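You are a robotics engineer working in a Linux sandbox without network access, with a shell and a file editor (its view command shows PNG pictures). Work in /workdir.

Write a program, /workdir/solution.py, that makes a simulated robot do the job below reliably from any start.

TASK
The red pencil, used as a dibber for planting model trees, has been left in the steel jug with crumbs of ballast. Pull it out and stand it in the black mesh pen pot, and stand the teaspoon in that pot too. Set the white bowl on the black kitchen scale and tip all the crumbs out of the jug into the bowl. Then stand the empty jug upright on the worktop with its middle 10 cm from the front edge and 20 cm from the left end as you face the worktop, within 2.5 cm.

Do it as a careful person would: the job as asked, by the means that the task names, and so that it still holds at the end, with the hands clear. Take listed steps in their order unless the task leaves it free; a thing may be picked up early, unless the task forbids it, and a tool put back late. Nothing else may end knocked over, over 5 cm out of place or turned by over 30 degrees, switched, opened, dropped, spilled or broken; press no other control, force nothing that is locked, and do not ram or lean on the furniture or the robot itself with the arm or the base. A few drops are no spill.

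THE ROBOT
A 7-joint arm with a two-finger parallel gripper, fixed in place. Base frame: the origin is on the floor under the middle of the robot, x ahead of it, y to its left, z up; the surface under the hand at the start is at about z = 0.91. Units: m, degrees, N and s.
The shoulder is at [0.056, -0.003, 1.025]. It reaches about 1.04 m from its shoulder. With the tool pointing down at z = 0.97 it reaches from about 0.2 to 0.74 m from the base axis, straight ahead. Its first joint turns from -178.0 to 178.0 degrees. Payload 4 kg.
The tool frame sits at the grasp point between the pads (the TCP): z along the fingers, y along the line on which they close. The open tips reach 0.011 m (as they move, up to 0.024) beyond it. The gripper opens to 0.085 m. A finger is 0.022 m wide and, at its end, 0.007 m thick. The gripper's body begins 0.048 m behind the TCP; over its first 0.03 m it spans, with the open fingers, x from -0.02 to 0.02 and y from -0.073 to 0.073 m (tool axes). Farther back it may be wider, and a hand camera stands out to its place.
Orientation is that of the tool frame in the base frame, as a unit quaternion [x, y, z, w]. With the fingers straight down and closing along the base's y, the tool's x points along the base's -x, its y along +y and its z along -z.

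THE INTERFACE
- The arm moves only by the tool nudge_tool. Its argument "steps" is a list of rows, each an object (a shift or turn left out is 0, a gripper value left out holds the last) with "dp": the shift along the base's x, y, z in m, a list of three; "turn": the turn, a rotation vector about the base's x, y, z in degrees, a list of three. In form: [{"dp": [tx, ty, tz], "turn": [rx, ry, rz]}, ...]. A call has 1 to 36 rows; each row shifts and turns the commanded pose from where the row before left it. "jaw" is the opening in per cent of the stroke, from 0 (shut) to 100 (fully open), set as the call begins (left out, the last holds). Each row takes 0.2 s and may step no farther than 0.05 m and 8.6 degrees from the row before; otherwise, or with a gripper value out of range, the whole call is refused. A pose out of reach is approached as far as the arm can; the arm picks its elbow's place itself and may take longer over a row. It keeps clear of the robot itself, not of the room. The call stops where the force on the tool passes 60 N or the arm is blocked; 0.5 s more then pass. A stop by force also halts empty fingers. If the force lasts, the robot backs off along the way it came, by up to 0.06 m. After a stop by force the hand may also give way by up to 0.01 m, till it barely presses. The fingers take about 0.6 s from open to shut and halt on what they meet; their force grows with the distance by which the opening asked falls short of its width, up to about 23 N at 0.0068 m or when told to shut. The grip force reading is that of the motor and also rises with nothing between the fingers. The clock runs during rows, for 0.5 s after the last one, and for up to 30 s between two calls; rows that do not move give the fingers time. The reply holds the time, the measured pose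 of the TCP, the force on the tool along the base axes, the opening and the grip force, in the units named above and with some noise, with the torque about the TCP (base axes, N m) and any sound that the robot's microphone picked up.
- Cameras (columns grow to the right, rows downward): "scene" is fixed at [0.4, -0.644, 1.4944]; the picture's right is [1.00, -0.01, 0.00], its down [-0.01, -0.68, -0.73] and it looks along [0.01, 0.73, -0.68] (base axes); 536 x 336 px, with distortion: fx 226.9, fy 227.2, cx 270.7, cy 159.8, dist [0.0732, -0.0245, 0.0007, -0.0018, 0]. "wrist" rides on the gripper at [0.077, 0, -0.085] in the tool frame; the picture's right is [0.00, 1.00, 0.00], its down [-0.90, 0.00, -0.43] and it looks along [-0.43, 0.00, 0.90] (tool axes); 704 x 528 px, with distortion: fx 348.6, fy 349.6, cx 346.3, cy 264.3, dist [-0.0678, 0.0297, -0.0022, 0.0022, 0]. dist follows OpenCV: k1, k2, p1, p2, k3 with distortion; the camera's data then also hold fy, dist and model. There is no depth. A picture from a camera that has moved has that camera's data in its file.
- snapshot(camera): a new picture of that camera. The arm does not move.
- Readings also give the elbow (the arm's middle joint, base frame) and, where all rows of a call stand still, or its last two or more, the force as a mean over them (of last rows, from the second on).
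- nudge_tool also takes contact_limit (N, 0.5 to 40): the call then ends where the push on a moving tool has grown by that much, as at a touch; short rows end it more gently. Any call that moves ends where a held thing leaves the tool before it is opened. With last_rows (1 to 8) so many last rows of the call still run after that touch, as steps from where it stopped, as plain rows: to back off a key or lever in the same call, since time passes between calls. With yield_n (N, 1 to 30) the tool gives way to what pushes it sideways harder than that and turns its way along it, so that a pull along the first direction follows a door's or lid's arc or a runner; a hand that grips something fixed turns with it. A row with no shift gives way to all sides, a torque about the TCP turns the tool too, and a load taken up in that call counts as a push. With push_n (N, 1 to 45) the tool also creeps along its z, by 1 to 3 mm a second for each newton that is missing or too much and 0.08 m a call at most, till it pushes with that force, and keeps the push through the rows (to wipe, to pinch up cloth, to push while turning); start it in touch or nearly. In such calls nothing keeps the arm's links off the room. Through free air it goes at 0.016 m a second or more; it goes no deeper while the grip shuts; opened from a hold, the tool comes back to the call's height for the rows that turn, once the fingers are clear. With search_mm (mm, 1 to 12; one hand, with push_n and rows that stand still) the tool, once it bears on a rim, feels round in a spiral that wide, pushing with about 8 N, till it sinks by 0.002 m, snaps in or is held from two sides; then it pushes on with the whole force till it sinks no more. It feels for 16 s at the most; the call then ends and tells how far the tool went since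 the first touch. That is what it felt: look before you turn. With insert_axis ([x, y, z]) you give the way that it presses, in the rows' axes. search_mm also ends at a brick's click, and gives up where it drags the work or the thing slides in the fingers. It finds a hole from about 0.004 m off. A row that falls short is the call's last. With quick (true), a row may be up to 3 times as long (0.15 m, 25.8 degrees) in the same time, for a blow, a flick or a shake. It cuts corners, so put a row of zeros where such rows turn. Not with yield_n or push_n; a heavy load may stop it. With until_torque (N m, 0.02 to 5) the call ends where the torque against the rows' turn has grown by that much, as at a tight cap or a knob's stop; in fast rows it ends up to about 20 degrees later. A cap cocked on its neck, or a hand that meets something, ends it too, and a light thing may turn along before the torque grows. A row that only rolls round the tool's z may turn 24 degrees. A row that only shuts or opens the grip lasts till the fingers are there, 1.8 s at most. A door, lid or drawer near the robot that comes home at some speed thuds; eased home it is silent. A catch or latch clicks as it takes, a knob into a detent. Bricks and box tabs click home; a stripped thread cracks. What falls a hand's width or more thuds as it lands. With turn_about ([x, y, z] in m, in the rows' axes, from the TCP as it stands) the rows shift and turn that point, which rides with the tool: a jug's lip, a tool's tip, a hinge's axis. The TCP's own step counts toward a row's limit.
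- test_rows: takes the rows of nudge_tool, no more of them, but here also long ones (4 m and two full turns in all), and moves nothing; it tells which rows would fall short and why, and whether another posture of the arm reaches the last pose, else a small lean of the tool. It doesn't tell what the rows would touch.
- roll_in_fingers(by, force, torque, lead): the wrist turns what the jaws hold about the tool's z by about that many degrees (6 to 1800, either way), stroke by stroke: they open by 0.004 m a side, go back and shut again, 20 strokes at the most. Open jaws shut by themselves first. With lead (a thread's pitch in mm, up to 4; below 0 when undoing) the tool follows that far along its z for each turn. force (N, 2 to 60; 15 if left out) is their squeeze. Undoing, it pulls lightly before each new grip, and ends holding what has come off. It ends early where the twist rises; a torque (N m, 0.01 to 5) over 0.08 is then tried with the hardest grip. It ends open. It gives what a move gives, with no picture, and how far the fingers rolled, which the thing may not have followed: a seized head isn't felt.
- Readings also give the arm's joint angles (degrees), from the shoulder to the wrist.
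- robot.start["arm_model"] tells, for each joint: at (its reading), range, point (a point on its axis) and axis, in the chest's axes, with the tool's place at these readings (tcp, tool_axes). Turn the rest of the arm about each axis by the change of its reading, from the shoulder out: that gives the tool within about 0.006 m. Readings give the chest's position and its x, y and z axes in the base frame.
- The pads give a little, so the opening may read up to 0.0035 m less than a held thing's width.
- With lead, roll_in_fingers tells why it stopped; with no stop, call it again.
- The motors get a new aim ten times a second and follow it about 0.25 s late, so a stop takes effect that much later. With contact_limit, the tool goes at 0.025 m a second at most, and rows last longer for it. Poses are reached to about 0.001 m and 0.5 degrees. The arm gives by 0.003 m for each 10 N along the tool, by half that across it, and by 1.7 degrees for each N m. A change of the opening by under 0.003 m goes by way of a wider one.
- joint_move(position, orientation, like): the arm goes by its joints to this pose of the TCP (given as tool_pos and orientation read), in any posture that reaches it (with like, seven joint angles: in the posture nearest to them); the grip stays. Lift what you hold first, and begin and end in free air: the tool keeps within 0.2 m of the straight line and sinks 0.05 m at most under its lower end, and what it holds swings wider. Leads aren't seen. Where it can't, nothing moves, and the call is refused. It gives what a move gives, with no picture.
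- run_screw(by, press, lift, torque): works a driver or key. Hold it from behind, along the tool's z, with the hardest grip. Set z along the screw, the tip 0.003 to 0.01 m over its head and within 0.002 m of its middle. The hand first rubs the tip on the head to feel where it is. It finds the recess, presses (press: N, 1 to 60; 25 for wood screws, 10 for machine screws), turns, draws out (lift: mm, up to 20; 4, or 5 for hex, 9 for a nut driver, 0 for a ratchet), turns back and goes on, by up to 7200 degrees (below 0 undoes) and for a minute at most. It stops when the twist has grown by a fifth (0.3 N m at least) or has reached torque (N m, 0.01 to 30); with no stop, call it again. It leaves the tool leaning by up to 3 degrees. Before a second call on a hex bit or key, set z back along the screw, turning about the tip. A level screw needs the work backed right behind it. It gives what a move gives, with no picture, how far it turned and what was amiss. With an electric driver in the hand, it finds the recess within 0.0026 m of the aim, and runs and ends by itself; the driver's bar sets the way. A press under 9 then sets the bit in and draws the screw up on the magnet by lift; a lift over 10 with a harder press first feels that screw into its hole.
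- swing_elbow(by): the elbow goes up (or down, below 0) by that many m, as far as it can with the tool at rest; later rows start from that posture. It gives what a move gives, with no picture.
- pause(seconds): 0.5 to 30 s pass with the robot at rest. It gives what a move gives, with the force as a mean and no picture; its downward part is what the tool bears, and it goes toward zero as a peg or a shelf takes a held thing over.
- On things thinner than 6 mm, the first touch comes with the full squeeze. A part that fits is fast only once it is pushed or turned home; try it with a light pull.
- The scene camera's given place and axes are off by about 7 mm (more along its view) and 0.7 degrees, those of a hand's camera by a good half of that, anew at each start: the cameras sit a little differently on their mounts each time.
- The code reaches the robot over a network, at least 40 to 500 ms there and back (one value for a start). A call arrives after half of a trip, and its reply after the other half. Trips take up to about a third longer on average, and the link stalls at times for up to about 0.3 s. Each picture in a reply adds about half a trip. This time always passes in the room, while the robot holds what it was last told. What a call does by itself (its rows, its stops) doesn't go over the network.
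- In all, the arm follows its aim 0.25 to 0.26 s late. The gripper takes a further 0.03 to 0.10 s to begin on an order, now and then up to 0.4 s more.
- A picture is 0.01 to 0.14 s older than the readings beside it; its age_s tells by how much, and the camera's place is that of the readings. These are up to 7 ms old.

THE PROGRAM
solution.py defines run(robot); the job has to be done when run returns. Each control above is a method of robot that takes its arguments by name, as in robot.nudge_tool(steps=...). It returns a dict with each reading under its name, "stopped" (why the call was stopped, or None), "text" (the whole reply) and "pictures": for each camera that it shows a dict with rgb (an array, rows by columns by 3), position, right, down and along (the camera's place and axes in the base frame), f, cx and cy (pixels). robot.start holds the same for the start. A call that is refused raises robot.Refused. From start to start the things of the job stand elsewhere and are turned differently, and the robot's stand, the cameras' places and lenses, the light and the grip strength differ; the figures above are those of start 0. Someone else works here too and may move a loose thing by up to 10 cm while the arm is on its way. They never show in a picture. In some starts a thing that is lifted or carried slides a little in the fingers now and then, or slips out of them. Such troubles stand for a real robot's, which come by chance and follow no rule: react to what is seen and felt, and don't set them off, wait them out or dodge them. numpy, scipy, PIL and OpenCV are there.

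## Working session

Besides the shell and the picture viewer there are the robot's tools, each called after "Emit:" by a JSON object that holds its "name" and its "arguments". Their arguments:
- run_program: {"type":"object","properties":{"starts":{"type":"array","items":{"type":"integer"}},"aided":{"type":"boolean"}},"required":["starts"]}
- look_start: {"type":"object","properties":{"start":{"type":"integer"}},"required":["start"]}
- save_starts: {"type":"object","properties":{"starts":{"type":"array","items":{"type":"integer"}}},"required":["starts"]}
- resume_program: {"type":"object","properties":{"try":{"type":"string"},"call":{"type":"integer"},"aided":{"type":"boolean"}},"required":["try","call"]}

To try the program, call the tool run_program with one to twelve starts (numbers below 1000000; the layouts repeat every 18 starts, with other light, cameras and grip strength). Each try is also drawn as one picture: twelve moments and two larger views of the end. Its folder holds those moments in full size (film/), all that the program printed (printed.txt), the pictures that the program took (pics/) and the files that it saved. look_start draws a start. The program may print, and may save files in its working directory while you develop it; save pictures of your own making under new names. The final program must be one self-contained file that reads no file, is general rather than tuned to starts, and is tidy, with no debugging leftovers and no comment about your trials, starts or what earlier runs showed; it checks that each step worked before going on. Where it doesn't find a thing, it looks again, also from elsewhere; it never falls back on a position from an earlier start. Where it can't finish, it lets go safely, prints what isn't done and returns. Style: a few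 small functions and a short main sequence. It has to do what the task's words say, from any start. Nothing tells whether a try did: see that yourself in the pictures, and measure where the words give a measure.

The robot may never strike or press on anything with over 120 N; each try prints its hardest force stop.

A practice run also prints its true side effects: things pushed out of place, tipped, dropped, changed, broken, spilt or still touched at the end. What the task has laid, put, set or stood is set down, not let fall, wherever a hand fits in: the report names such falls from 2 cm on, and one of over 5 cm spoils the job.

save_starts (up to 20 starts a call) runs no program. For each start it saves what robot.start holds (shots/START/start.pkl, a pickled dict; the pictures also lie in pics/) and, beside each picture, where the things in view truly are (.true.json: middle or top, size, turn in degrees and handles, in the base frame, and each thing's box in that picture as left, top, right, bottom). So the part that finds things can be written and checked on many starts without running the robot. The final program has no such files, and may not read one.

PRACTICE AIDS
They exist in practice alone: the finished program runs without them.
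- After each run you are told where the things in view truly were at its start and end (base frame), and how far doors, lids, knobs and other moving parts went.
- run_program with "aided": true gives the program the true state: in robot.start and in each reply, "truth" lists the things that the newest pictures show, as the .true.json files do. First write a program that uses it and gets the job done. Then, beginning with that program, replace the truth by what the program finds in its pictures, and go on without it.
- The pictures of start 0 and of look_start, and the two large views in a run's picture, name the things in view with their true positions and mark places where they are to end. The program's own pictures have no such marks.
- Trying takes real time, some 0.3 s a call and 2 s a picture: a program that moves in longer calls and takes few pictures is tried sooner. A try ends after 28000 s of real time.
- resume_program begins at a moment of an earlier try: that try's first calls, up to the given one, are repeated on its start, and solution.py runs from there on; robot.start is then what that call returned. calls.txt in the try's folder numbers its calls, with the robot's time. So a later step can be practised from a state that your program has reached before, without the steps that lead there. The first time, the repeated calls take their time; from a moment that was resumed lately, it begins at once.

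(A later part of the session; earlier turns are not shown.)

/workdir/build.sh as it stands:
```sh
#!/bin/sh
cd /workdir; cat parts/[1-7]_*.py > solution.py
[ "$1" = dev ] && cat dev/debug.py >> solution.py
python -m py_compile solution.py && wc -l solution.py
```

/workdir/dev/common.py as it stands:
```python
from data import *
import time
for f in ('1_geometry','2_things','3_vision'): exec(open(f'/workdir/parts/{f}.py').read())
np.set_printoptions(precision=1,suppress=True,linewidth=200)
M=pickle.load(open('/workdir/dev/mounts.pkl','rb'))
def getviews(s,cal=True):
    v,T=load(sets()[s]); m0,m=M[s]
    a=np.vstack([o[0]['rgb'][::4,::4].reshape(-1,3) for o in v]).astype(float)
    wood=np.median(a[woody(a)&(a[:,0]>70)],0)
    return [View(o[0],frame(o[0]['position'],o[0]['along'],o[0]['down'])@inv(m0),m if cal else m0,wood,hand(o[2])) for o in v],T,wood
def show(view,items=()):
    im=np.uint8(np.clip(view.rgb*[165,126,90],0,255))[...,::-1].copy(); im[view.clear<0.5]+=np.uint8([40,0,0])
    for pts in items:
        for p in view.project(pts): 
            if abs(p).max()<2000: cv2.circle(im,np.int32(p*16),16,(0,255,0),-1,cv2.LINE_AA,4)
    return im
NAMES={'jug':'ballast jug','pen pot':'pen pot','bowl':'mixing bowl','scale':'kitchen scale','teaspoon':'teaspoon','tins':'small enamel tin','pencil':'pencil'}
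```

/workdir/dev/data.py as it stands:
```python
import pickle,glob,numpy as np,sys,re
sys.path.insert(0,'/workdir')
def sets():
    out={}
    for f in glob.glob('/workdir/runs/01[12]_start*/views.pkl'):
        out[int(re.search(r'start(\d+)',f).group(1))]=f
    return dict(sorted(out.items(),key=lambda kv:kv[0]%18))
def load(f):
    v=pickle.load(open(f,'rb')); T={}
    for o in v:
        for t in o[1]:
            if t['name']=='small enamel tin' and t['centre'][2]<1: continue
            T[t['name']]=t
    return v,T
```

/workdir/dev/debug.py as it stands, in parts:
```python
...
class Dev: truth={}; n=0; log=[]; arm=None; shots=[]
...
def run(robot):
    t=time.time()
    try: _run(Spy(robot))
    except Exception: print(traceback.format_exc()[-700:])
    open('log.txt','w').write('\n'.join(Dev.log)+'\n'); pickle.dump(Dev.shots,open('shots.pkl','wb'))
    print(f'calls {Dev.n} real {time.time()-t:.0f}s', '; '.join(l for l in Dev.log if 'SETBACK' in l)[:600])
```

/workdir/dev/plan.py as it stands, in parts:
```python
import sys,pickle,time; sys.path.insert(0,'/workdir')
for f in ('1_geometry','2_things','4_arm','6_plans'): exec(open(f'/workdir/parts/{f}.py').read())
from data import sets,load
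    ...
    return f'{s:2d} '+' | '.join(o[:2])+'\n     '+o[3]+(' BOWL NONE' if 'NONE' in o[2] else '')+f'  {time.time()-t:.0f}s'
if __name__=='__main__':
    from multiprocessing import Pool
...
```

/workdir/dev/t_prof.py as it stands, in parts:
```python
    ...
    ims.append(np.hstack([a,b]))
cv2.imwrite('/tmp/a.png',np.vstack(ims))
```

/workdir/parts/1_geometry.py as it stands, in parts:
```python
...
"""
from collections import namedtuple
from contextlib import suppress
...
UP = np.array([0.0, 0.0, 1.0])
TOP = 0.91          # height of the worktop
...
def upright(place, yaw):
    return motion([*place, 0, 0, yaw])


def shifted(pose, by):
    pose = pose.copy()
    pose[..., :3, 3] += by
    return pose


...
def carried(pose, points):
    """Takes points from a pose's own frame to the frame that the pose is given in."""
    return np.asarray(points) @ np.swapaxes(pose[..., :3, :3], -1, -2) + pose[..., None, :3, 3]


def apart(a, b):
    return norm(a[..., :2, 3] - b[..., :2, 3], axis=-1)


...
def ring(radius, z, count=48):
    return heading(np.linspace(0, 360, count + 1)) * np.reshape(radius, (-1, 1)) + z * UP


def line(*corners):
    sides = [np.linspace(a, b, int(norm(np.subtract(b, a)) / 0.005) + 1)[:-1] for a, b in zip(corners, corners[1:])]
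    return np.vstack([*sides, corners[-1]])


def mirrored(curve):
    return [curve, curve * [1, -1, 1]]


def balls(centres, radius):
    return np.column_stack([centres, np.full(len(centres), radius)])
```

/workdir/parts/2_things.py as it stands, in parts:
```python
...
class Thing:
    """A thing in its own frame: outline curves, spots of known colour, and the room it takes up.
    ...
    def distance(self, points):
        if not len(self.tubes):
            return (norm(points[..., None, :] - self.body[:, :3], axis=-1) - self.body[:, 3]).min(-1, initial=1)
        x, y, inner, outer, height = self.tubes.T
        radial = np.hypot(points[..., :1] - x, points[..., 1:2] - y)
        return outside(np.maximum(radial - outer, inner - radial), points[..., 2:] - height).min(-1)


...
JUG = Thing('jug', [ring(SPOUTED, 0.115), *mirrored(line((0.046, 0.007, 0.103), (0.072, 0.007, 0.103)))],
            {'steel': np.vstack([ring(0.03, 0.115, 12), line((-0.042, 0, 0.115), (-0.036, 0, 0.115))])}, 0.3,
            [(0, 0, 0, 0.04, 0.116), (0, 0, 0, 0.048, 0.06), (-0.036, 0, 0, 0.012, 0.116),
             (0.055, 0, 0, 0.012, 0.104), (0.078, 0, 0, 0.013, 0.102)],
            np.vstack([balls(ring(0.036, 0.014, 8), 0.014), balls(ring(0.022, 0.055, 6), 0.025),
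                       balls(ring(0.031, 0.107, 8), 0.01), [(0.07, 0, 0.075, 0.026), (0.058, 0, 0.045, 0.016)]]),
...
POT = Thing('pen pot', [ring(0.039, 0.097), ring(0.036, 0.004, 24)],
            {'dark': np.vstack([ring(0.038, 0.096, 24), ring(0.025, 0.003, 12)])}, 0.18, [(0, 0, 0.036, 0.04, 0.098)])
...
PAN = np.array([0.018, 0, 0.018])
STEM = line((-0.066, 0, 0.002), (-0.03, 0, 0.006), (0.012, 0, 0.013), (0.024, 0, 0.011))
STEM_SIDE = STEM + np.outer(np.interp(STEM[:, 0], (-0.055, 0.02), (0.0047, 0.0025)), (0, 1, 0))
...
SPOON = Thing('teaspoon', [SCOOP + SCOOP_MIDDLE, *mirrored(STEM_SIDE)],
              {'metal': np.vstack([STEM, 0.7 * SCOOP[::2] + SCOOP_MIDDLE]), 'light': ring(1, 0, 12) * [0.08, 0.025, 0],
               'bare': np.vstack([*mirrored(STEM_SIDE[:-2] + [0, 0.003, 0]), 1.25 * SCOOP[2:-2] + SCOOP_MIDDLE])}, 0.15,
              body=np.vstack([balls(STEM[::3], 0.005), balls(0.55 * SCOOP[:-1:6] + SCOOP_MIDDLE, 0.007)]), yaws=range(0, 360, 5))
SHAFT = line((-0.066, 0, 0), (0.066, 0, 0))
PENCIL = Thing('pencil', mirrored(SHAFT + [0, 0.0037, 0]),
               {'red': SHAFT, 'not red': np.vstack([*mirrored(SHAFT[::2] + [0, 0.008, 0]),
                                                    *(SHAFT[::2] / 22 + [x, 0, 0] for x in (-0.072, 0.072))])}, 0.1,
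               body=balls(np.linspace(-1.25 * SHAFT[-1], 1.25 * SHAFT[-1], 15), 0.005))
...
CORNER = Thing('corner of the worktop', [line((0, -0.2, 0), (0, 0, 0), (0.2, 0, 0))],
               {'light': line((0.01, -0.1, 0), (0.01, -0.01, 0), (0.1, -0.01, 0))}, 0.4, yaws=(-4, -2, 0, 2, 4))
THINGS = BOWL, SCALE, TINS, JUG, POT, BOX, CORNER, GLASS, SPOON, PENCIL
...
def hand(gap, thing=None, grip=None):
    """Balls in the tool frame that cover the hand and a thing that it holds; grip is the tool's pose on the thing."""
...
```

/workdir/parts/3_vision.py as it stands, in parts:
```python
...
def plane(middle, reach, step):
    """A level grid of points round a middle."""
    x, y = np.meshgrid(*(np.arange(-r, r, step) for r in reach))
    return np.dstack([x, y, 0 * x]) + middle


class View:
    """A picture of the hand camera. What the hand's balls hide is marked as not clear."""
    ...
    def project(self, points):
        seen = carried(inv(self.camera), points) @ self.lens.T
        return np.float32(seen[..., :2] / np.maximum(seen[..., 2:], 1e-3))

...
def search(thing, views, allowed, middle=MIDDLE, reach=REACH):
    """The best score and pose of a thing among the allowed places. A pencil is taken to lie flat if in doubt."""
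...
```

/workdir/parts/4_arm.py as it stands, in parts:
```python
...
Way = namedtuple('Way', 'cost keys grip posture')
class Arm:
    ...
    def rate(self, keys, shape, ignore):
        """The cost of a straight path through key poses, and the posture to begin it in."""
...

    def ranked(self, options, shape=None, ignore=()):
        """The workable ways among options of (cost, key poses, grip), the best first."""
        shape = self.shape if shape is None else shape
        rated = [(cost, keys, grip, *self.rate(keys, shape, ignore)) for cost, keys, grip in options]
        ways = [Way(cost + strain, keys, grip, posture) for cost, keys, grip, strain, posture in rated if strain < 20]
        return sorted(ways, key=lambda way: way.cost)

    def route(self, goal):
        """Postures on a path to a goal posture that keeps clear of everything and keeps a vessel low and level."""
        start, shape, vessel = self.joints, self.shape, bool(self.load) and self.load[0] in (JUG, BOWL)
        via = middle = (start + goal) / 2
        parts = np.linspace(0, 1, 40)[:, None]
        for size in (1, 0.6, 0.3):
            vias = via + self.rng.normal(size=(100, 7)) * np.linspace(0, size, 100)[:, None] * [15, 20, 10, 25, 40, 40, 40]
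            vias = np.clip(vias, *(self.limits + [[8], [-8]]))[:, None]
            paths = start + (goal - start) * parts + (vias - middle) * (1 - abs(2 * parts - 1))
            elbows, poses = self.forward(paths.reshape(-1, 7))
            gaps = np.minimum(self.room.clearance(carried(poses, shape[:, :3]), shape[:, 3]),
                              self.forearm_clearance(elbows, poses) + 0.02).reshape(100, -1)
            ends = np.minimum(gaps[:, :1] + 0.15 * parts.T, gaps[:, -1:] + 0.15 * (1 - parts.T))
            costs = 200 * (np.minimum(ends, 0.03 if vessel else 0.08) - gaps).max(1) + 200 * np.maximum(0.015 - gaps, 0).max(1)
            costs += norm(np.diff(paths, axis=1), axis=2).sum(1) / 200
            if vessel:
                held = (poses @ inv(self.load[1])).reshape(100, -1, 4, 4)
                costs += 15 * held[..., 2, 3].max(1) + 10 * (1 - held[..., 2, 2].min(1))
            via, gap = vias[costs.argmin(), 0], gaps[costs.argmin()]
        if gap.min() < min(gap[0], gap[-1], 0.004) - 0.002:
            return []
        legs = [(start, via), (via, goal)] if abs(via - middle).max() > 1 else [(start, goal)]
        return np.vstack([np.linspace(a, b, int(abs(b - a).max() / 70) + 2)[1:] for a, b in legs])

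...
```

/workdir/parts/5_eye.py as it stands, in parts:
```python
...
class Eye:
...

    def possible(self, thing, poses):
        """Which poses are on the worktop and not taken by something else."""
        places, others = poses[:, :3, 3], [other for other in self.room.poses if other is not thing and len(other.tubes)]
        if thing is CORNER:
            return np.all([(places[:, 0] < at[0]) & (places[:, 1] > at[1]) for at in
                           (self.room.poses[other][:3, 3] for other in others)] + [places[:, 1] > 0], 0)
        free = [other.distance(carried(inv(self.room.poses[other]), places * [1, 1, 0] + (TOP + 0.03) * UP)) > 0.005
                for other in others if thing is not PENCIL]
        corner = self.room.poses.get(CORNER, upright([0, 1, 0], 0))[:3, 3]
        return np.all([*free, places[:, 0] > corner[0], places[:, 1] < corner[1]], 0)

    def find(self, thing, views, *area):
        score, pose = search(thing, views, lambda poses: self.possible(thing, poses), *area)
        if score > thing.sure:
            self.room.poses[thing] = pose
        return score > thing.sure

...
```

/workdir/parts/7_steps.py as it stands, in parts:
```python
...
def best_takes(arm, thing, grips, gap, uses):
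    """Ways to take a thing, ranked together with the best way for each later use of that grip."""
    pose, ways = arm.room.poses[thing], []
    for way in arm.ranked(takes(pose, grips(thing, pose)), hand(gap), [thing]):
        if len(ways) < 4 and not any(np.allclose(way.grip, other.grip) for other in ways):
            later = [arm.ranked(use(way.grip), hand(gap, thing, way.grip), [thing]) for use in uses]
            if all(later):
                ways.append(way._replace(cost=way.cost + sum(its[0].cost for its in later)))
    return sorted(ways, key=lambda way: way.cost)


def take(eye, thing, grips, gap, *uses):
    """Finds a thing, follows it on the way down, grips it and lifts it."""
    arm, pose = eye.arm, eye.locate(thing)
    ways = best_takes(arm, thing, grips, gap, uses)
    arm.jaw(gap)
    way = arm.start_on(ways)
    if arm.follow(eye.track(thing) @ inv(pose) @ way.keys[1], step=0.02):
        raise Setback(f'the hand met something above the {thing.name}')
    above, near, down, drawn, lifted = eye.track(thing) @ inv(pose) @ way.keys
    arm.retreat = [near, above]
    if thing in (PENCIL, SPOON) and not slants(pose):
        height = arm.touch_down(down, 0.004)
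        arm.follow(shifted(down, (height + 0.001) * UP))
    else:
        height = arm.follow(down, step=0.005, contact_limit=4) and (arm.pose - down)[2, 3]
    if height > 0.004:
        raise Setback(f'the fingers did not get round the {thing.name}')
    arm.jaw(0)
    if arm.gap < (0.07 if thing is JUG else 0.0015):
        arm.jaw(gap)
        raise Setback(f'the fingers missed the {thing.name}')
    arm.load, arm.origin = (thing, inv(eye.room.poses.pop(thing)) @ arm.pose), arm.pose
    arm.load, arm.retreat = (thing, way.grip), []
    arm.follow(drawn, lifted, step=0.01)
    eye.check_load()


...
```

Emit:
{"name": "run_program", "arguments": {"starts": [4], "aided": true}}

```text
start 4: the program ran to its end; ended at 99 s after 31 calls; force stops 0; side effects: none; picture: runs/014_start4/film.png
truly, at the start (base frame, m): pencil middle [0.667, 0.348, 0.914], turned -131.0 degrees; pen pot middle [0.45, 0.168, 0.959], turned 174.0 degrees; teaspoon middle [0.437, -0.441, 0.917], turned 137.0 degrees; mixing bowl middle [0.681, -0.213, 0.944], turned 63.0 degrees; kitchen scale pan top [0.616, 0.0, 0.928], turned -90.0 degrees; ballast jug middle [0.732, 0.19, 0.968], turned -40.0 degrees; hobby cupboard worktop top [0.688, -0.55, 0.91], turned -90.0 degrees; small enamel tin middle [0.62, 0.398, 1.018], turned 180.0 degrees; small enamel tin middle [0.62, 0.398, 0.946], turned 180.0 degrees; kitchen scale tare button middle [0.512, -0.055, 0.929], slid to -0.0 (shut 0.0, open 0.002); kitchen scale middle [0.598, 0.0, 0.919], turned -90.0 degrees
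truly, at the end (base frame, m): pencil middle [0.667, 0.348, 0.914], turned -131.0 degrees; pen pot middle [0.45, 0.168, 0.959], turned 174.0 degrees; teaspoon middle [0.437, -0.441, 0.917], turned 137.0 degrees; mixing bowl middle [0.681, -0.213, 0.944], turned 63.0 degrees; kitchen scale pan top [0.616, 0.0, 0.928], turned -90.0 degrees; ballast jug middle [0.732, 0.19, 0.968], turned -40.0 degrees; hobby cupboard worktop top [0.688, -0.55, 0.91], turned -90.0 degrees; small enamel tin middle [0.62, 0.398, 1.018], turned 180.0 degrees; small enamel tin middle [0.62, 0.398, 0.946], turned 180.0 degrees; kitchen scale middle [0.598, 0.0, 0.919], turned -90.0 degrees
truly, parts that move: kitchen scale tare button slides from 0 (shut) to 2 (open) mm: -0 at the start, -0 to -0 on the way, -0 at the end
back (most recent call last):
  File "solution.py", line 926, in run
    try: _run(Spy(robot))
         ~~~~^^^^^^^^^^^^
  File "solution.py", line 871, in run
    stand_in_pot(eye, PENCIL)
    ~~~~~~~~~~~~^^^^^^^^^^^^^
  File "solution.py", line 819, in stand_in_pot
    take(eye, thing, pinches, 0.022, use)
    ~~~~^^^^^^^^^^^^^^^^^^^^^^^^^^^^^^^^^
  File "solution.py", line 769, in take
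    way = arm.start_on(ways)
  File "solution.py", line 904, in g
    t=time.time(); r=f(*a,**k); after(r,time.time()-t,*a,**k); return r
                     ~^^^^^^^^
  File "solution.py", line 525, in start_on
    raise Setback('the arm finds no way there')
<run_path>.Setback: the arm finds no way there

calls 31 real 183s SETBACK 31 the arm finds no way there
```

```bash
cd /workdir && cat runs/014_start4/log.txt; wc -l parts/*
```

```text
 jaw #1 0 -> 0.0
 go #3 t8 n41 c-0.9 [459 317 1210] 67/27 [29 11 0.1 70 -17 77 64]
 go #6 t11 n53 c-1.0 [444 99 1214] 57/25 [8.5 0.1 10 81 -21 86 94]
 go #10 t17 n58 c-0.9 [439 -107 1220] 44/20 [-29 6.1 2.6 72 -20 97 120]
 go #16 t32 n50 c-0.6 [450 -214 1210] -62/26 [-10 3.5 6.4 79 18 79 -77]
 go #20 t37 n32 c-1.0 [465 -439 1207] -70/28 [-40 22 1.7 56 13 77 -52]
mount [-2.6 -0.1 -3.9] [-0.3 0.1 -0.1]
 search bowl n6 0.51 [683 -213 910] err[1.9 -0.2 0.0] yaw 0/63 slope 0 tilt 0/0 z[0.91, 0.978]
 search scale n6 0.55 [597 0.6 910] 
 search tins n6 0.49 [620 398 910] 
 search jug n6 0.42 [717 204 910] err[0.6 -0.0 0.0] yaw -42/-40 slope 0 tilt 0/0 z[0.91, 1.026]
 search pen pot n6 0.35 [449 167 910] err[-0.7 -1.3 0.0] yaw 0/174 slope 0 tilt 0/0 z[0.91, 1.008]
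 search box n6 0.36 [870 -100 910] 
 search corner of the worktop n6 0.55 [378 549 910] 
 search glass n6 0.42 [448 169 910] 
 search teaspoon n6 0.20 [436 -440 910] err[-1.2 0.7 0.0] yaw 137/137 slope 0 tilt 0/0 z[0.91, 0.924]
 search pencil n6 0.34 [664 346 914] err[-3.0 -2.0 0.0] yaw 49/-131 slope 0 tilt 0/112 z[0.909, 0.919]
 go #24 t75 n49 c-1.1 [629 307 1078] 46/16 [25 37 -1.1 50 -4.6 78 19]
 go #28 t82 n49 c-0.5 [608 262 1053] 58/34 [15 24 1.0 84 -31 50 -2.8]
 search pencil n2 0.28 [665 342 914] err[-2.1 -6.2 0.0] yaw -131/-131 slope 0 tilt 0/112 z[0.909, 0.919]
 jaw #31 0.022 -> 22.1
SETBACK 31 the arm finds no way there
  120 parts/1_geometry.py
   93 parts/2_things.py
  183 parts/3_vision.py
  162 parts/4_arm.py
  111 parts/5_eye.py
   81 parts/6_plans.py
  124 parts/7_steps.py
  874 total
```

```bash
cd /workdir && python - <<'E'
p='/workdir/parts/5_eye.py'; s=open(p).read()
old=s[s.index("    def possible"):s.index("    def find(")]
new='''    def possible(self, thing, poses):
        """Which poses are on the worktop and not taken by something else."""
        places, fine = poses[:, :3, 3], np.ones(len(poses), bool)
        for other, pose in self.room.poses.items():
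            if other is CORNER and thing is not CORNER:
                fine &= (places[:, 0] > pose[0, 3]) & (places[:, 1] < pose[1, 3])
            elif thing is CORNER and other is not CORNER:
                fine &= (places[:, 0] < pose[0, 3]) & (places[:, 1] > pose[1, 3])
            elif other is not thing and thing is not PENCIL and len(other.tubes):
                fine &= (other.distance(carried(inv(pose), places)) > 0) & (apart(poses, pose) > 0.04) | (places[:, 2] > TOP + 0.01)
        return fine

'''
s=s.replace(old,new); open(p,'w').write(s)
p='/workdir/parts/4_arm.py'; s=open(p).read()
old=s[s.index("    def ranked"):s.index("    def route")]
new='''    def ranked(self, options, shape=None, ignore=(), count=6):
        """The best workable ways among options of (cost, key poses, grip), the best first."""
        shape, ways = self.shape if shape is None else shape, []
        for cost, keys, grip in sorted(options, key=lambda option: option[0]):
            if len(ways) >= count and ways[count - 1].cost < cost + 0.6:
                break
            strain, posture = self.rate(keys, shape, ignore)
            if strain < 20:
                insort(ways, Way(cost + strain, keys, grip, posture), key=lambda way: way.cost)
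        return ways

'''
s=s.replace(old,new); open(p,'w').write(s)
p='/workdir/parts/1_geometry.py'; s=open(p).read()
s=s.replace("from collections import","from bisect import insort\nfrom collections import"); open(p,'w').write(s)
p='/workdir/parts/7_steps.py'; s=open(p).read()
s=s.replace("hand(gap), [thing]):","hand(gap), [thing], 40):").replace("hand(gap, thing, way.grip), [thing])","hand(gap, thing, way.grip), [thing], 1)")
s=s.replace("""    arm.load, arm.origin = (thing, inv(eye.room.poses.pop(thing)) @ arm.pose), arm.pose
""","""    del eye.room.poses[thing]
""")
open(p,'w').write(s)
p='/workdir/dev/debug.py'; s=open(p).read()
s=s.replace("except Exception: print(traceback.format_exc()[-700:])","except Setback: pass\n    except Exception: print(traceback.format_exc()[-500:])")
s=s.replace("print(f'calls {Dev.n} real {time.time()-t:.0f}s',","print(f'calls {Dev.n} real {time.time()-t:.0f}s cpu {time.process_time():.0f}s',")
open(p,'w').write(s)
E
./build.sh dev; python --version
```

```text
936 solution.py
Python 3.13.15
```

Emit:
{"name": "run_program", "arguments": {"starts": [4], "aided": true}}

```text
start 4: the program ran to its end; ended at 220 s after 102 calls; force stops 0; side effects: spoon is still touched; pen pot is still touched; picture: runs/015_start4/film.png
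truly, at the start (base frame, m): pencil middle [0.667, 0.348, 0.914], turned -131.0 degrees; pen pot middle [0.45, 0.168, 0.959], turned 174.0 degrees; teaspoon middle [0.437, -0.441, 0.917], turned 137.0 degrees; mixing bowl middle [0.681, -0.213, 0.944], turned 63.0 degrees; kitchen scale pan top [0.616, 0.0, 0.928], turned -90.0 degrees; ballast jug middle [0.732, 0.19, 0.968], turned -40.0 degrees; hobby cupboard worktop top [0.688, -0.55, 0.91], turned -90.0 degrees; small enamel tin middle [0.62, 0.398, 1.018], turned 180.0 degrees; small enamel tin middle [0.62, 0.398, 0.946], turned 180.0 degrees; kitchen scale tare button middle [0.512, -0.055, 0.929], slid to -0.0 (shut 0.0, open 0.002); kitchen scale middle [0.598, 0.0, 0.919], turned -90.0 degrees
truly, at the end (base frame, m): pencil middle [0.46, 0.215, 0.986], turned 97.0 degrees; pen pot middle [0.461, 0.198, 0.959], turned 174.0 degrees; teaspoon middle [0.435, 0.166, 1.008], turned 100.0 degrees; mixing bowl middle [0.681, -0.213, 0.944], turned 63.0 degrees; kitchen scale pan top [0.616, 0.0, 0.928], turned -90.0 degrees; ballast jug middle [0.732, 0.19, 0.968], turned -40.0 degrees; hobby cupboard worktop top [0.688, -0.55, 0.91], turned -90.0 degrees; kitchen scale middle [0.598, 0.0, 0.919], turned -90.0 degrees; small enamel tin middle [0.62, 0.398, 1.018], turned 180.0 degrees; small enamel tin middle [0.62, 0.398, 0.946], turned 180.0 degrees
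truly, parts that move: kitchen scale tare button slides from 0 (shut) to 2 (open) mm: -0 at the start, -0 to -0 on the way, -0 at the end
calls 102 real 392s cpu 52s SETBACK 102 the pen pot is no longer where it was
```

```bash
cd /workdir && tail -n +17 $(ls -d runs/*start4 | tail -1)/log.txt
```

```text
 search pencil n6 0.35 [664 347 914] err[-3.1 -1.4 0.0] yaw -131/-131 slope 0 tilt 0/112 z[0.909, 0.919]
 go #24 t73 n6 c-1.1 [629 307 1078] 45/16 [25 37 -0.8 50 -5.0 78 19]
 go #28 t81 n11 c-0.4 [564 271 1032] 36/45 [22 14 -1.7 112 -40 13 61]
 search pencil n2 0.31 [665 346 914] err[-2.2 -2.2 0.0] yaw -131/-131 slope 0 tilt 0/112 z[0.909, 0.919]
 jaw #31 0.022 -> 22.0
 go #33 t90 n4 c2.3 [612 285 1057] 49/35 [18 23 -1.7 86 -24 42 43]
 track #35 pencil 0.23 vis 1.00 err[-1.2 -5.6 0.0] yaw -131/-131 slope 0 tilt 0/112 z[0.909, 0.919]
 track #38 pencil 0.29 vis 1.00 err[-1.2 -1.4 0.0] yaw -131/-131 slope 0 tilt 0/112 z[0.909, 0.919]
   stop 40 nudge_tool stopped in row 8: the force on the tool changed by as much as was asked; the commanded pose now lies on the row's line, as far along as the tool got F [0.6 -0.4 1.1]
 touch #40 1.9 [0.6 -0.4 1.1] [15 33 -7.8 95 -29 24 52]
 jaw #42 0 -> 6.9
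 load #45 pencil 0.24 gap 6.9 grip [69 -1.2 27] 180/35 err[0.3 0.3 -3.7] yaw -131/-132 slope 0 tilt 0/93 z[0.946, 0.955]
 go #47 t111 n9 c-1.5 [415 128 1171] 45/16 [8.2 -1.2 -4.3 87 -8.6 81 33]
 search pen pot n1 0.20 [450 168 910] err[0.1 0.3 0.0] yaw 0/174 slope 0 tilt 0/0 z[0.91, 1.008]
 go #53 t129 n24 c1.4 [450 178 1196] 100/41 [-3.0 15 0.3 75 -40 98 -80]
 load #55 pencil 0.33 gap 6.9 grip [69 -1.2 27] 180/35 err[-1.2 2.7 -1.3] yaw 100/100 slope 76 tilt 76/92 z[1.039, 1.208]
 track #57 pen pot 0.05 vis 0.19 err[0.1 0.3 0.0] yaw 0/174 slope 0 tilt 0/0 z[0.91, 1.008]
   stop 59 nudge_tool stopped in row 12: the force on the tool changed by as much as was asked; the commanded pose now lies on the row's line, as far along as the tool got F [0.2 1.0 0.4]
 touch #59 -1.1 [0.2 1.0 0.4] [-3.1 19 0.1 94 -40 81 -66]
 track #61 pen pot 0.24 vis 0.76 err[-1.1 0.3 0.0] yaw 0/174 slope 0 tilt 0/0 z[0.91, 1.008]
 jaw #62 0.025 -> 24.6
 go #65 t153 n12 c-1.5 [396 166 1174] 1/16 [15 -1.3 -17 86 8.1 81 -33]
 go #69 t160 n17 c-0.4 [337 210 1134] -23/43 [53 1.0 -22 104 43 84 -76]
 search pencil n2 0.34 [449 184 988] err[0.3 0.0 1.9] yaw -82/98 slope 55 tilt 55/86 z[0.913, 1.059]
 go #73 t168 n15 c-1.4 [433 -389 1083] -90/16 [-38 24 3.0 72 11 74 -52]
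 search teaspoon n1 0.16 [435 -441 910] err[-1.9 0.1 0.0] yaw 135/137 slope 0 tilt 0/0 z[0.91, 0.924]
 jaw #76 0.022 -> 22.0
 go #77 t180 n4 c6.9 [415 -421 1059] -44/25 [-52 16 -0.5 90 -3.9 48 9.0]
 track #79 teaspoon 0.09 vis 0.72 err[-0.9 0.4 0.0] yaw 137/137 slope 0 tilt 0/0 z[0.91, 0.924]
 track #82 teaspoon 0.06 vis 0.65 err[-1.5 0.3 0.0] yaw 137/137 slope 0 tilt 0/0 z[0.91, 0.924]
   stop 84 nudge_tool stopped in row 7: the force on the tool changed by as much as was asked; the commanded pose now lies on the row's line, as far along as the tool got F [-0.6 -0.9 0.4]
 touch #84 2.2 [-0.6 -0.9 0.4] [-54 25 -2.2 102 -6.5 28 14]
 jaw #86 0 -> 6.3
 load #89 teaspoon 0.07 gap 6.3 grip [36 -0.6 24] 180/48 err[3.7 -4.6 -8.9] yaw 137/137 slope 23 tilt 23/1 z[0.946, 0.962]
 go #91 t200 n8 c-1.4 [414 130 1171] 46/16 [0.6 -0.9 -12 87 -8.9 81 33]
 search pen pot n1 0.22 [450 166 910] err[0.1 -2.1 0.0] yaw 0/174 slope 0 tilt 0/0 z[0.91, 1.008]
 go #95 t210 n35 c1.8 [437 160 1147] 100/31 [-0.4 13 -0.6 82 -31 91 -79]
 load #97 teaspoon 0.04 gap 5.8 grip [36 -0.6 24] 180/48 err[-0.7 4.0 -11] yaw 99/100 slope 80 tilt 80/51 z[1.061, 1.179]
 track #99 pen pot 0.23 vis 0.83 err[-0.3 -0.6 0.0] yaw 0/174 slope 0 tilt 0/0 z[0.91, 1.008]
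   stop 100 nudge_tool stopped in row 24: the force on the tool changed by as much as was asked; the commanded pose now lies on the row's line, as far along as the tool got F [-0.2 0.5 0.7]
 touch #100 12.1 [-0.2 0.5 0.7] [-0.9 17 -0.8 98 -32 74 -68]
SETBACK 102 the pen pot is no longer where it was
```

```bash
cd /workdir && cat > dev/shots.py <<'E'
import sys,pickle,glob
for f in ('1_geometry','2_things','3_vision'): exec(open(f'/workdir/parts/{f}.py').read())
np.set_printoptions(precision=1,suppress=True,linewidth=200)
BY={t.name:t for t in THINGS}
def shots(run):
    d=sorted(glob.glob(f'/workdir/runs/{run}*'))[0]; return {s['n']:s for s in pickle.load(open(d+'/shots.pkl','rb'))}
def view(s,masked=True):
    pic=dict(s['pic']); pic['rgb']=cv2.imdecode(pic['rgb'],1)
    return View(pic,s['tool'],s['mount'],s['wood'],hand(s['gap'],*((BY[s['load'][0]],s['load'][1]) if s['load'] and masked else ())))
def show(v,items=(),mask=False,text=''):
    im=np.uint8(np.clip(v.rgb*[165,126,90],0,255))[...,::-1].copy()
    if mask: im[v.clear<0.5]+=np.uint8([40,0,0])
    for i,pts in enumerate(items):
        for p in v.project(pts): 
            if abs(p).max()<2000: cv2.circle(im,np.int32(p*16),20,[(0,255,0),(255,255,0),(255,0,255)][min(i,2)],-1,cv2.LINE_AA,4)
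    cv2.putText(im,text,(5,22),0,0.8,(0,255,255),2); return im
def sheet(ims,cols=3,scale=0.7,out='/tmp/a.png'):
    ims=[cv2.resize(i,None,fx=scale,fy=scale,interpolation=cv2.INTER_AREA) for i in ims]
    while len(ims)%cols: ims.append(np.zeros_like(ims[0]))
    cv2.imwrite(out,np.vstack([np.hstack(ims[i:i+cols]) for i in range(0,len(ims),cols)]))
if __name__=='__main__':
    S=shots(sys.argv[1]); ims=[]
    for n in map(int,sys.argv[2:]):
        s=S[min(S,key=lambda k:abs(k-n))]; it=[np.vstack([carried(p,BY[k].points) for k,p in s['poses'].items()]+[np.zeros((1,3))])]
        if s['load']: it.append(carried(s['tool']@inv(s['load'][1]),BY[s['load'][0]].points))
        ims.append(show(view(s),it,text=str(s['n'])))
    sheet(ims,3 if len(ims)!=4 else 2,0.7)
E
python dev/shots.py 015 45 61 67 75 82 89 93 97 102
```

```text
(no output)
```

View /tmp/a.png

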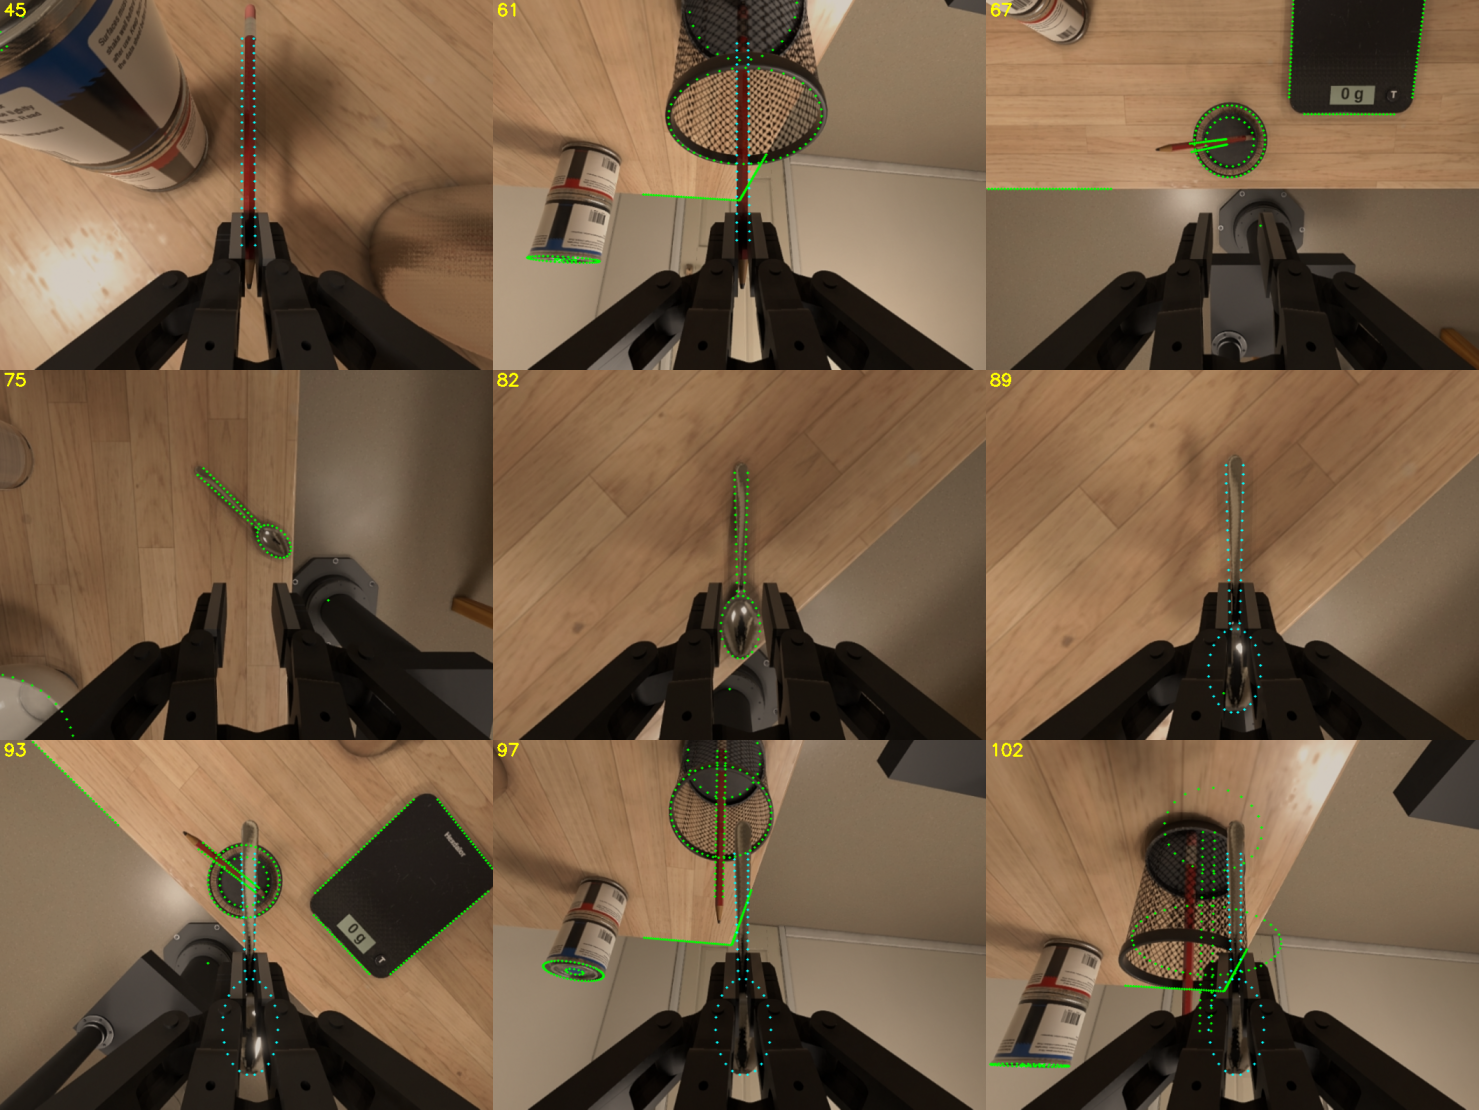

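```bash
cd /workdir && cat > dev/t_spoon.py <<'E'
from shots import *
S=shots('015'); ims=[]
P0=upright([0.4368,-0.4412,TOP],136.8)
for n in (75,79,82,89):
    s=S[n]; v=view(s); P=P0 if n<89 else shifted(P0,S[89]['tool'][:3,3]*UP-(S[89]['tool'][2,3]-0.036)*UP)
    g=plane(np.zeros(3),(0.08,0.018),0.000125); g[...,2]=np.interp(g[...,0],(-0.066,-0.03,0.012,0.024,0.07),(0.002,0.006,0.013,0.011,0.009))
    a=np.uint8(np.clip(cv2.remap(v.rgb,v.project(carried(P,g)),None,cv2.INTER_CUBIC)*[165,126,90]*1.3,0,255))[...,::-1].copy()
    for x in range(-70,71,10): a[:10,int((x+80)*8)]=(0,255,0)
    for p in SPOON.points: cv2.circle(a,(int((p[0]+0.08)*8000),int((p[1]+0.018)*8000)),1,(0,255,0),-1)
    ims.append(a)
cv2.imwrite('/tmp/a.png',np.vstack(ims))
E
cd dev && python t_spoon.py
```

```text
(no output)
```

View /tmp/a.png

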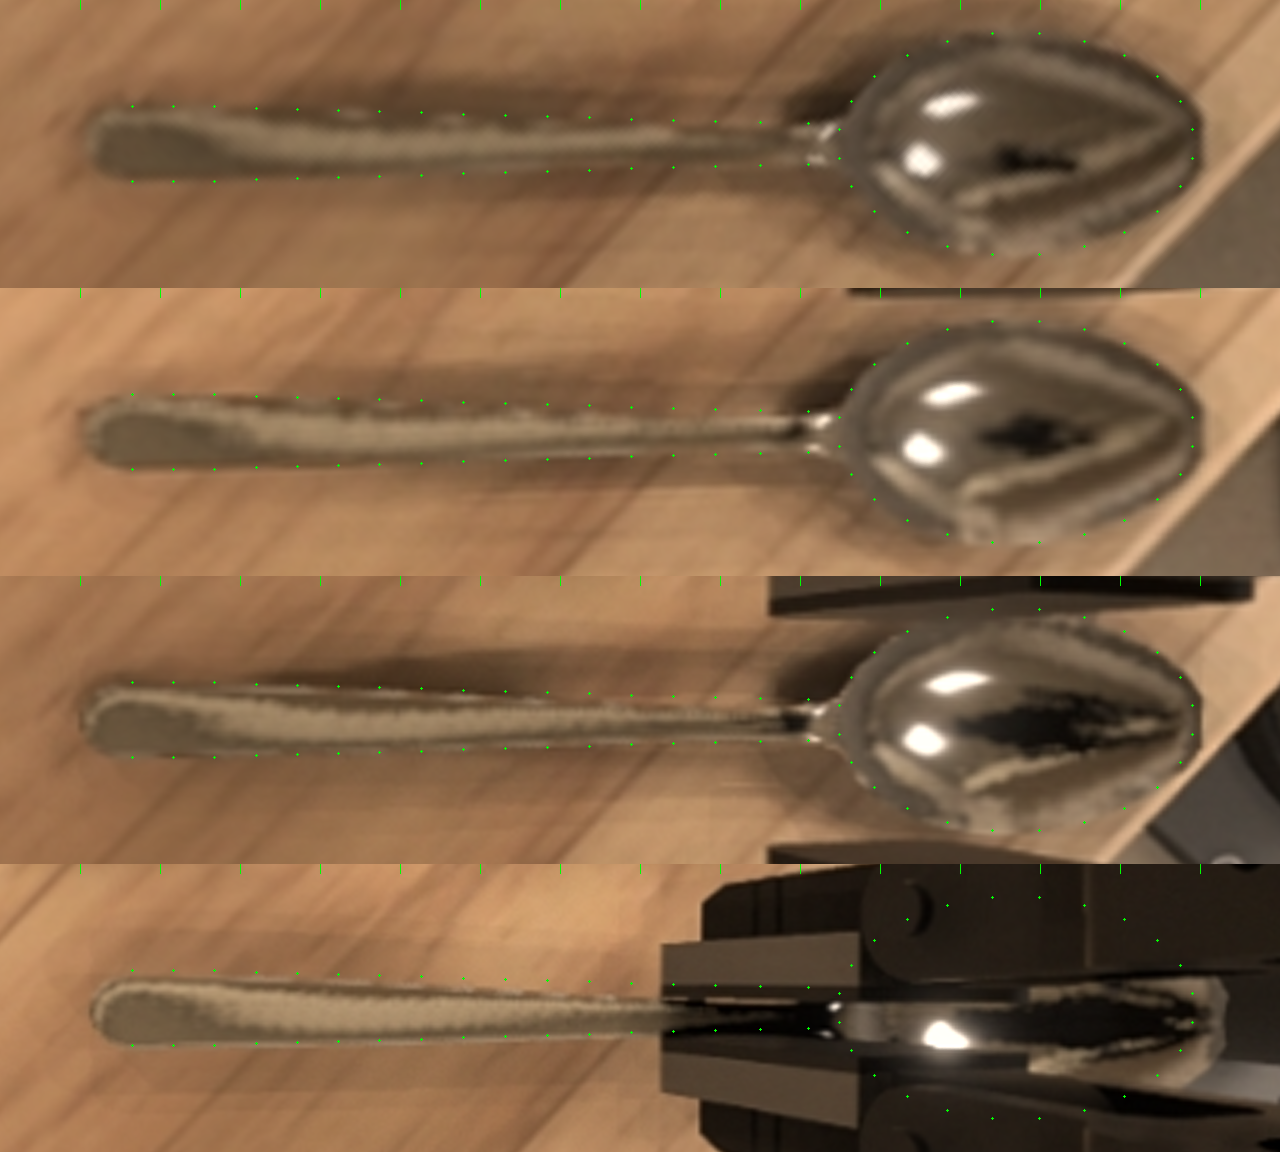

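```bash
cd /workdir && python - <<'E'
p='/workdir/parts/2_things.py'; s=open(p).read()
old=s[s.index("STEM = line"):s.index("SHAFT = line")]
new='''STEM = line((-0.066, 0, 0.002), (-0.03, 0, 0.006), (0.012, 0, 0.013), (0.022, 0, 0.011))
STEM_SIDE = STEM + np.outer(np.interp(STEM[:, 0], (-0.05, 0.012), (0.0043, 0.0018)), (0, 1, 0))
STEM_END = ring(0.0043, 0, 12)[3:10] + STEM[0] + [0.001, 0, 0]
SCOOP, SCOOP_MIDDLE = ring(1, 0, 24) * [-0.0228, 0.0133, 0], np.array([0.0475, 0, 0.009])
SPOON = Thing('teaspoon', [SCOOP[1:-1] + SCOOP_MIDDLE, STEM_END, *mirrored(STEM_SIDE)],
              {'metal': np.vstack([STEM, 0.7 * SCOOP[::2] + SCOOP_MIDDLE]), 'light': ring(1, 0, 12) * [0.08, 0.025, 0],
               'bare': np.vstack([*mirrored(STEM_SIDE[:-2] + [0, 0.003, 0]), STEM_END - [0.004, 0, 0],
                                  1.25 * SCOOP[2:-2] + SCOOP_MIDDLE])}, 0.15,
              body=np.vstack([balls(STEM[::3], 0.005), balls(0.55 * SCOOP[:-1:6] + SCOOP_MIDDLE, 0.007)]),
              yaws=range(0, 360, 5))
'''
s=s.replace(old,new); open(p,'w').write(s)
E
cat > dev/t_hue.py <<'E'
from common import *
from multiprocessing import Pool
cv2.setNumThreads(1)
e0=edges
def mk(w):
    def e(rgb,faint=0.03):
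        hue=w*np.log((rgb[...,1]+0.15)/(rgb[...,0]+0.15))
        return e0(np.dstack([rgb,hue])*np.float32(1.155),faint) if w else e0(rgb,faint)
    return e
def one(s):
    global edges
    o=f'{s%18:2d}'
    for w in (0,4,8):
        edges=mk(w); views,T,_=getviews(s); views=views[:6]; c=np.array(T['teaspoon']['centre']); fr=T['kitchen scale']['centre'][0]-0.219
        near=lambda p:np.linalg.norm(p[:,:2,3]-c[:2],axis=1)<0.02
        sc,P=search(SPOON,views,near,c*[1,1,0]+TOP*UP,(0.15,0.15)); f,Q=search(SPOON,views,lambda p:~near(p)&(p[:,0,3]>fr)&(np.linalg.norm(p[:,:2,3]-T['kitchen scale']['centre'][:2],axis=1)>0.12))
        o+=f" | {sc:.2f}/{f:.2f} {(P[:2,3]-c[:2])*1e3}"
        for th in (JUG,POT,PENCIL):
            c2=np.array(T[NAMES[th.name]]['centre']); o+=f" {search(th,views,lambda p:p[:,0,3]>0,c2*[1,1,0]+TOP*UP,(0.15,0.15))[0]:.2f}"
    return o
with Pool(2) as p: print('\n'.join(p.map(one,list(sets()))))
E
cd dev && OMP_NUM_THREADS=1 python t_hue.py
```

```text
 0 | 0.23/0.13 [0.8 1.2] 0.48 0.31 0.29 | 0.23/0.13 [0.8 1.2] 0.48 0.31 0.29 | 0.23/0.13 [0.8 1.2] 0.48 0.31 0.29
 1 | 0.24/0.09 [-0.3  0. ] 0.45 0.35 0.21 | 0.24/0.09 [-0.3  0. ] 0.45 0.35 0.21 | 0.24/0.09 [-0.3  0. ] 0.45 0.35 0.21
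 2 | 0.21/0.09 [-1.  -0.4] 0.45 0.34 0.29 | 0.21/0.09 [-1.  -0.4] 0.45 0.34 0.29 | 0.21/0.09 [-1.  -0.4] 0.45 0.34 0.29
 3 | 0.54/0.09 [-0.2 -0.6] 0.50 0.32 0.39 | 0.54/0.09 [-0.2 -0.6] 0.50 0.32 0.39 | 0.54/0.09 [-0.2 -0.6] 0.50 0.32 0.39
 4 | 0.21/0.08 [ 0.2 -0.4] 0.40 0.28 0.26 | 0.21/0.08 [ 0.2 -0.4] 0.40 0.28 0.26 | 0.21/0.08 [ 0.2 -0.4] 0.40 0.28 0.26
 5 | 0.27/0.09 [-0.6 -1. ] 0.47 0.35 0.25 | 0.27/0.09 [-0.6 -1. ] 0.47 0.35 0.25 | 0.27/0.09 [-0.6 -1. ] 0.47 0.35 0.25
 6 | 0.19/0.09 [2.  0.2] 0.44 0.28 0.53 | 0.19/0.09 [2.  0.2] 0.44 0.28 0.53 | 0.19/0.09 [2.  0.2] 0.44 0.28 0.53
 7 | 0.24/0.11 [-1.2  1.2] 0.47 0.32 0.26 | 0.24/0.11 [-1.2  1.2] 0.47 0.32 0.26 | 0.24/0.11 [-1.2  1.2] 0.47 0.32 0.26
 8 | 0.26/0.10 [0.3 1.7] 0.46 0.34 0.07 | 0.26/0.10 [0.3 1.7] 0.46 0.34 0.07 | 0.26/0.10 [0.3 1.7] 0.46 0.34 0.07
 9 | 0.24/0.11 [-0.6 -2. ] 0.45 0.35 0.51 | 0.24/0.11 [-0.6 -2. ] 0.45 0.35 0.51 | 0.24/0.11 [-0.6 -2. ] 0.45 0.35 0.51
10 | 0.19/0.11 [-1.4  0.6] 0.40 0.33 0.10 | 0.19/0.11 [-1.4  0.6] 0.40 0.33 0.10 | 0.19/0.11 [-1.4  0.6] 0.40 0.33 0.10
11 | 0.29/0.08 [-0.3 -1.1] 0.50 0.36 0.30 | 0.29/0.08 [-0.3 -1.1] 0.50 0.36 0.30 | 0.29/0.08 [-0.3 -1.1] 0.50 0.36 0.30
12 | 0.19/0.10 [ 0.7 -1.6] 0.41 0.26 0.49 | 0.19/0.10 [ 0.7 -1.6] 0.41 0.26 0.49 | 0.19/0.10 [ 0.7 -1.6] 0.41 0.26 0.49
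13 | 0.23/0.11 [-0.  -2.7] 0.44 0.36 0.27 | 0.23/0.11 [-0.  -2.7] 0.44 0.36 0.27 | 0.23/0.11 [-0.  -2.7] 0.44 0.36 0.27
14 | 0.26/0.09 [-1.6 -2. ] 0.41 0.33 0.28 | 0.26/0.09 [-1.6 -2. ] 0.41 0.33 0.28 | 0.26/0.09 [-1.6 -2. ] 0.41 0.33 0.28
15 | 0.22/0.08 [ 0.5 -1.8] 0.49 0.29 0.36 | 0.22/0.08 [ 0.5 -1.8] 0.49 0.29 0.36 | 0.22/0.08 [ 0.5 -1.8] 0.49 0.29 0.36
16 | 0.26/0.10 [-0.9  0. ] 0.44 0.33 0.34 | 0.26/0.10 [-0.9  0. ] 0.44 0.33 0.34 | 0.26/0.10 [-0.9  0. ] 0.44 0.33 0.34
17 | 0.36/0.09 [-0.4 -1.6] 0.48 0.32 0.48 | 0.36/0.09 [-0.4 -1.6] 0.48 0.32 0.48 | 0.36/0.09 [-0.4 -1.6] 0.48 0.32 0.48
```

```bash
cd /workdir/dev && sed -i 's/^    global edges$/    import common/; s/edges=mk(w);/common.edges=mk(w);/; s/for w in (0,4,8)/for w in (3,7)/' t_hue.py && OMP_NUM_THREADS=1 python t_hue.py
```

```text
 0 | 0.34/0.13 [1.4 1. ] 0.52 0.33 0.50 | 0.46/0.15 [1.4 1.1] 0.56 0.36 0.56
 1 | 0.32/0.13 [-0.2  0.5] 0.47 0.36 0.40 | 0.43/0.18 [-0.2  0.4] 0.51 0.39 0.46
 2 | 0.24/0.09 [-1.5 -0.3] 0.50 0.37 0.49 | 0.29/0.11 [-1.6 -0.2] 0.56 0.40 0.54
 3 | 0.56/0.09 [-0.3 -0.6] 0.53 0.34 0.56 | 0.58/0.10 [-0.3 -0.5] 0.55 0.37 0.59
 4 | 0.27/0.12 [ 0.6 -0.4] 0.42 0.30 0.45 | 0.36/0.15 [ 0.5 -0.3] 0.46 0.31 0.49
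 5 | 0.35/0.10 [-0.8 -0.9] 0.50 0.38 0.46 | 0.45/0.12 [-0.8 -0.7] 0.54 0.41 0.52
 6 | 0.25/0.09 [1.6 0.4] 0.46 0.30 0.76 | 0.32/0.11 [1.6 0.5] 0.50 0.33 0.81
 7 | 0.33/0.12 [-0.9  1.1] 0.50 0.34 0.46 | 0.43/0.12 [-0.7  0.9] 0.55 0.37 0.51
 8 | 0.34/0.10 [0.3 1.8] 0.50 0.36 0.14 | 0.45/0.11 [0.3 1.8] 0.55 0.40 0.16
 9 | 0.33/0.12 [-0.6 -1.7] 0.46 0.37 0.73 | 0.43/0.13 [-0.7 -1.5] 0.51 0.39 0.79
10 | 0.22/0.11 [-1.4 -0.5] 0.42 0.37 0.17 | 0.28/0.14 [-0.7  0.6] 0.46 0.41 0.20
11 | 0.37/0.10 [-0.6 -1. ] 0.53 0.38 0.51 | 0.47/0.12 [-0.6 -1.2] 0.58 0.40 0.57
12 | 0.26/0.11 [ 0.8 -1.5] 0.44 0.27 0.68 | 0.36/0.12 [ 0.7 -1.6] 0.50 0.29 0.72
13 | 0.30/0.11 [ 0.1 -2.1] 0.48 0.38 0.46 | 0.41/0.11 [ 0.3 -1.7] 0.53 0.41 0.50
14 | 0.33/0.13 [-1.5 -2. ] 0.45 0.34 0.45 | 0.42/0.15 [-1.5 -2. ] 0.50 0.36 0.49
15 | 0.28/0.09 [ 0.7 -1.8] 0.52 0.31 0.61 | 0.35/0.10 [ 1.  -1.6] 0.56 0.34 0.66
16 | 0.34/0.11 [-0.8  0.1] 0.47 0.35 0.58 | 0.44/0.12 [-0.9  0.2] 0.51 0.38 0.64
17 | 0.41/0.10 [-0.2 -1.3] 0.50 0.35 0.68 | 0.46/0.11 [-0.2 -1.2] 0.53 0.40 0.73
```

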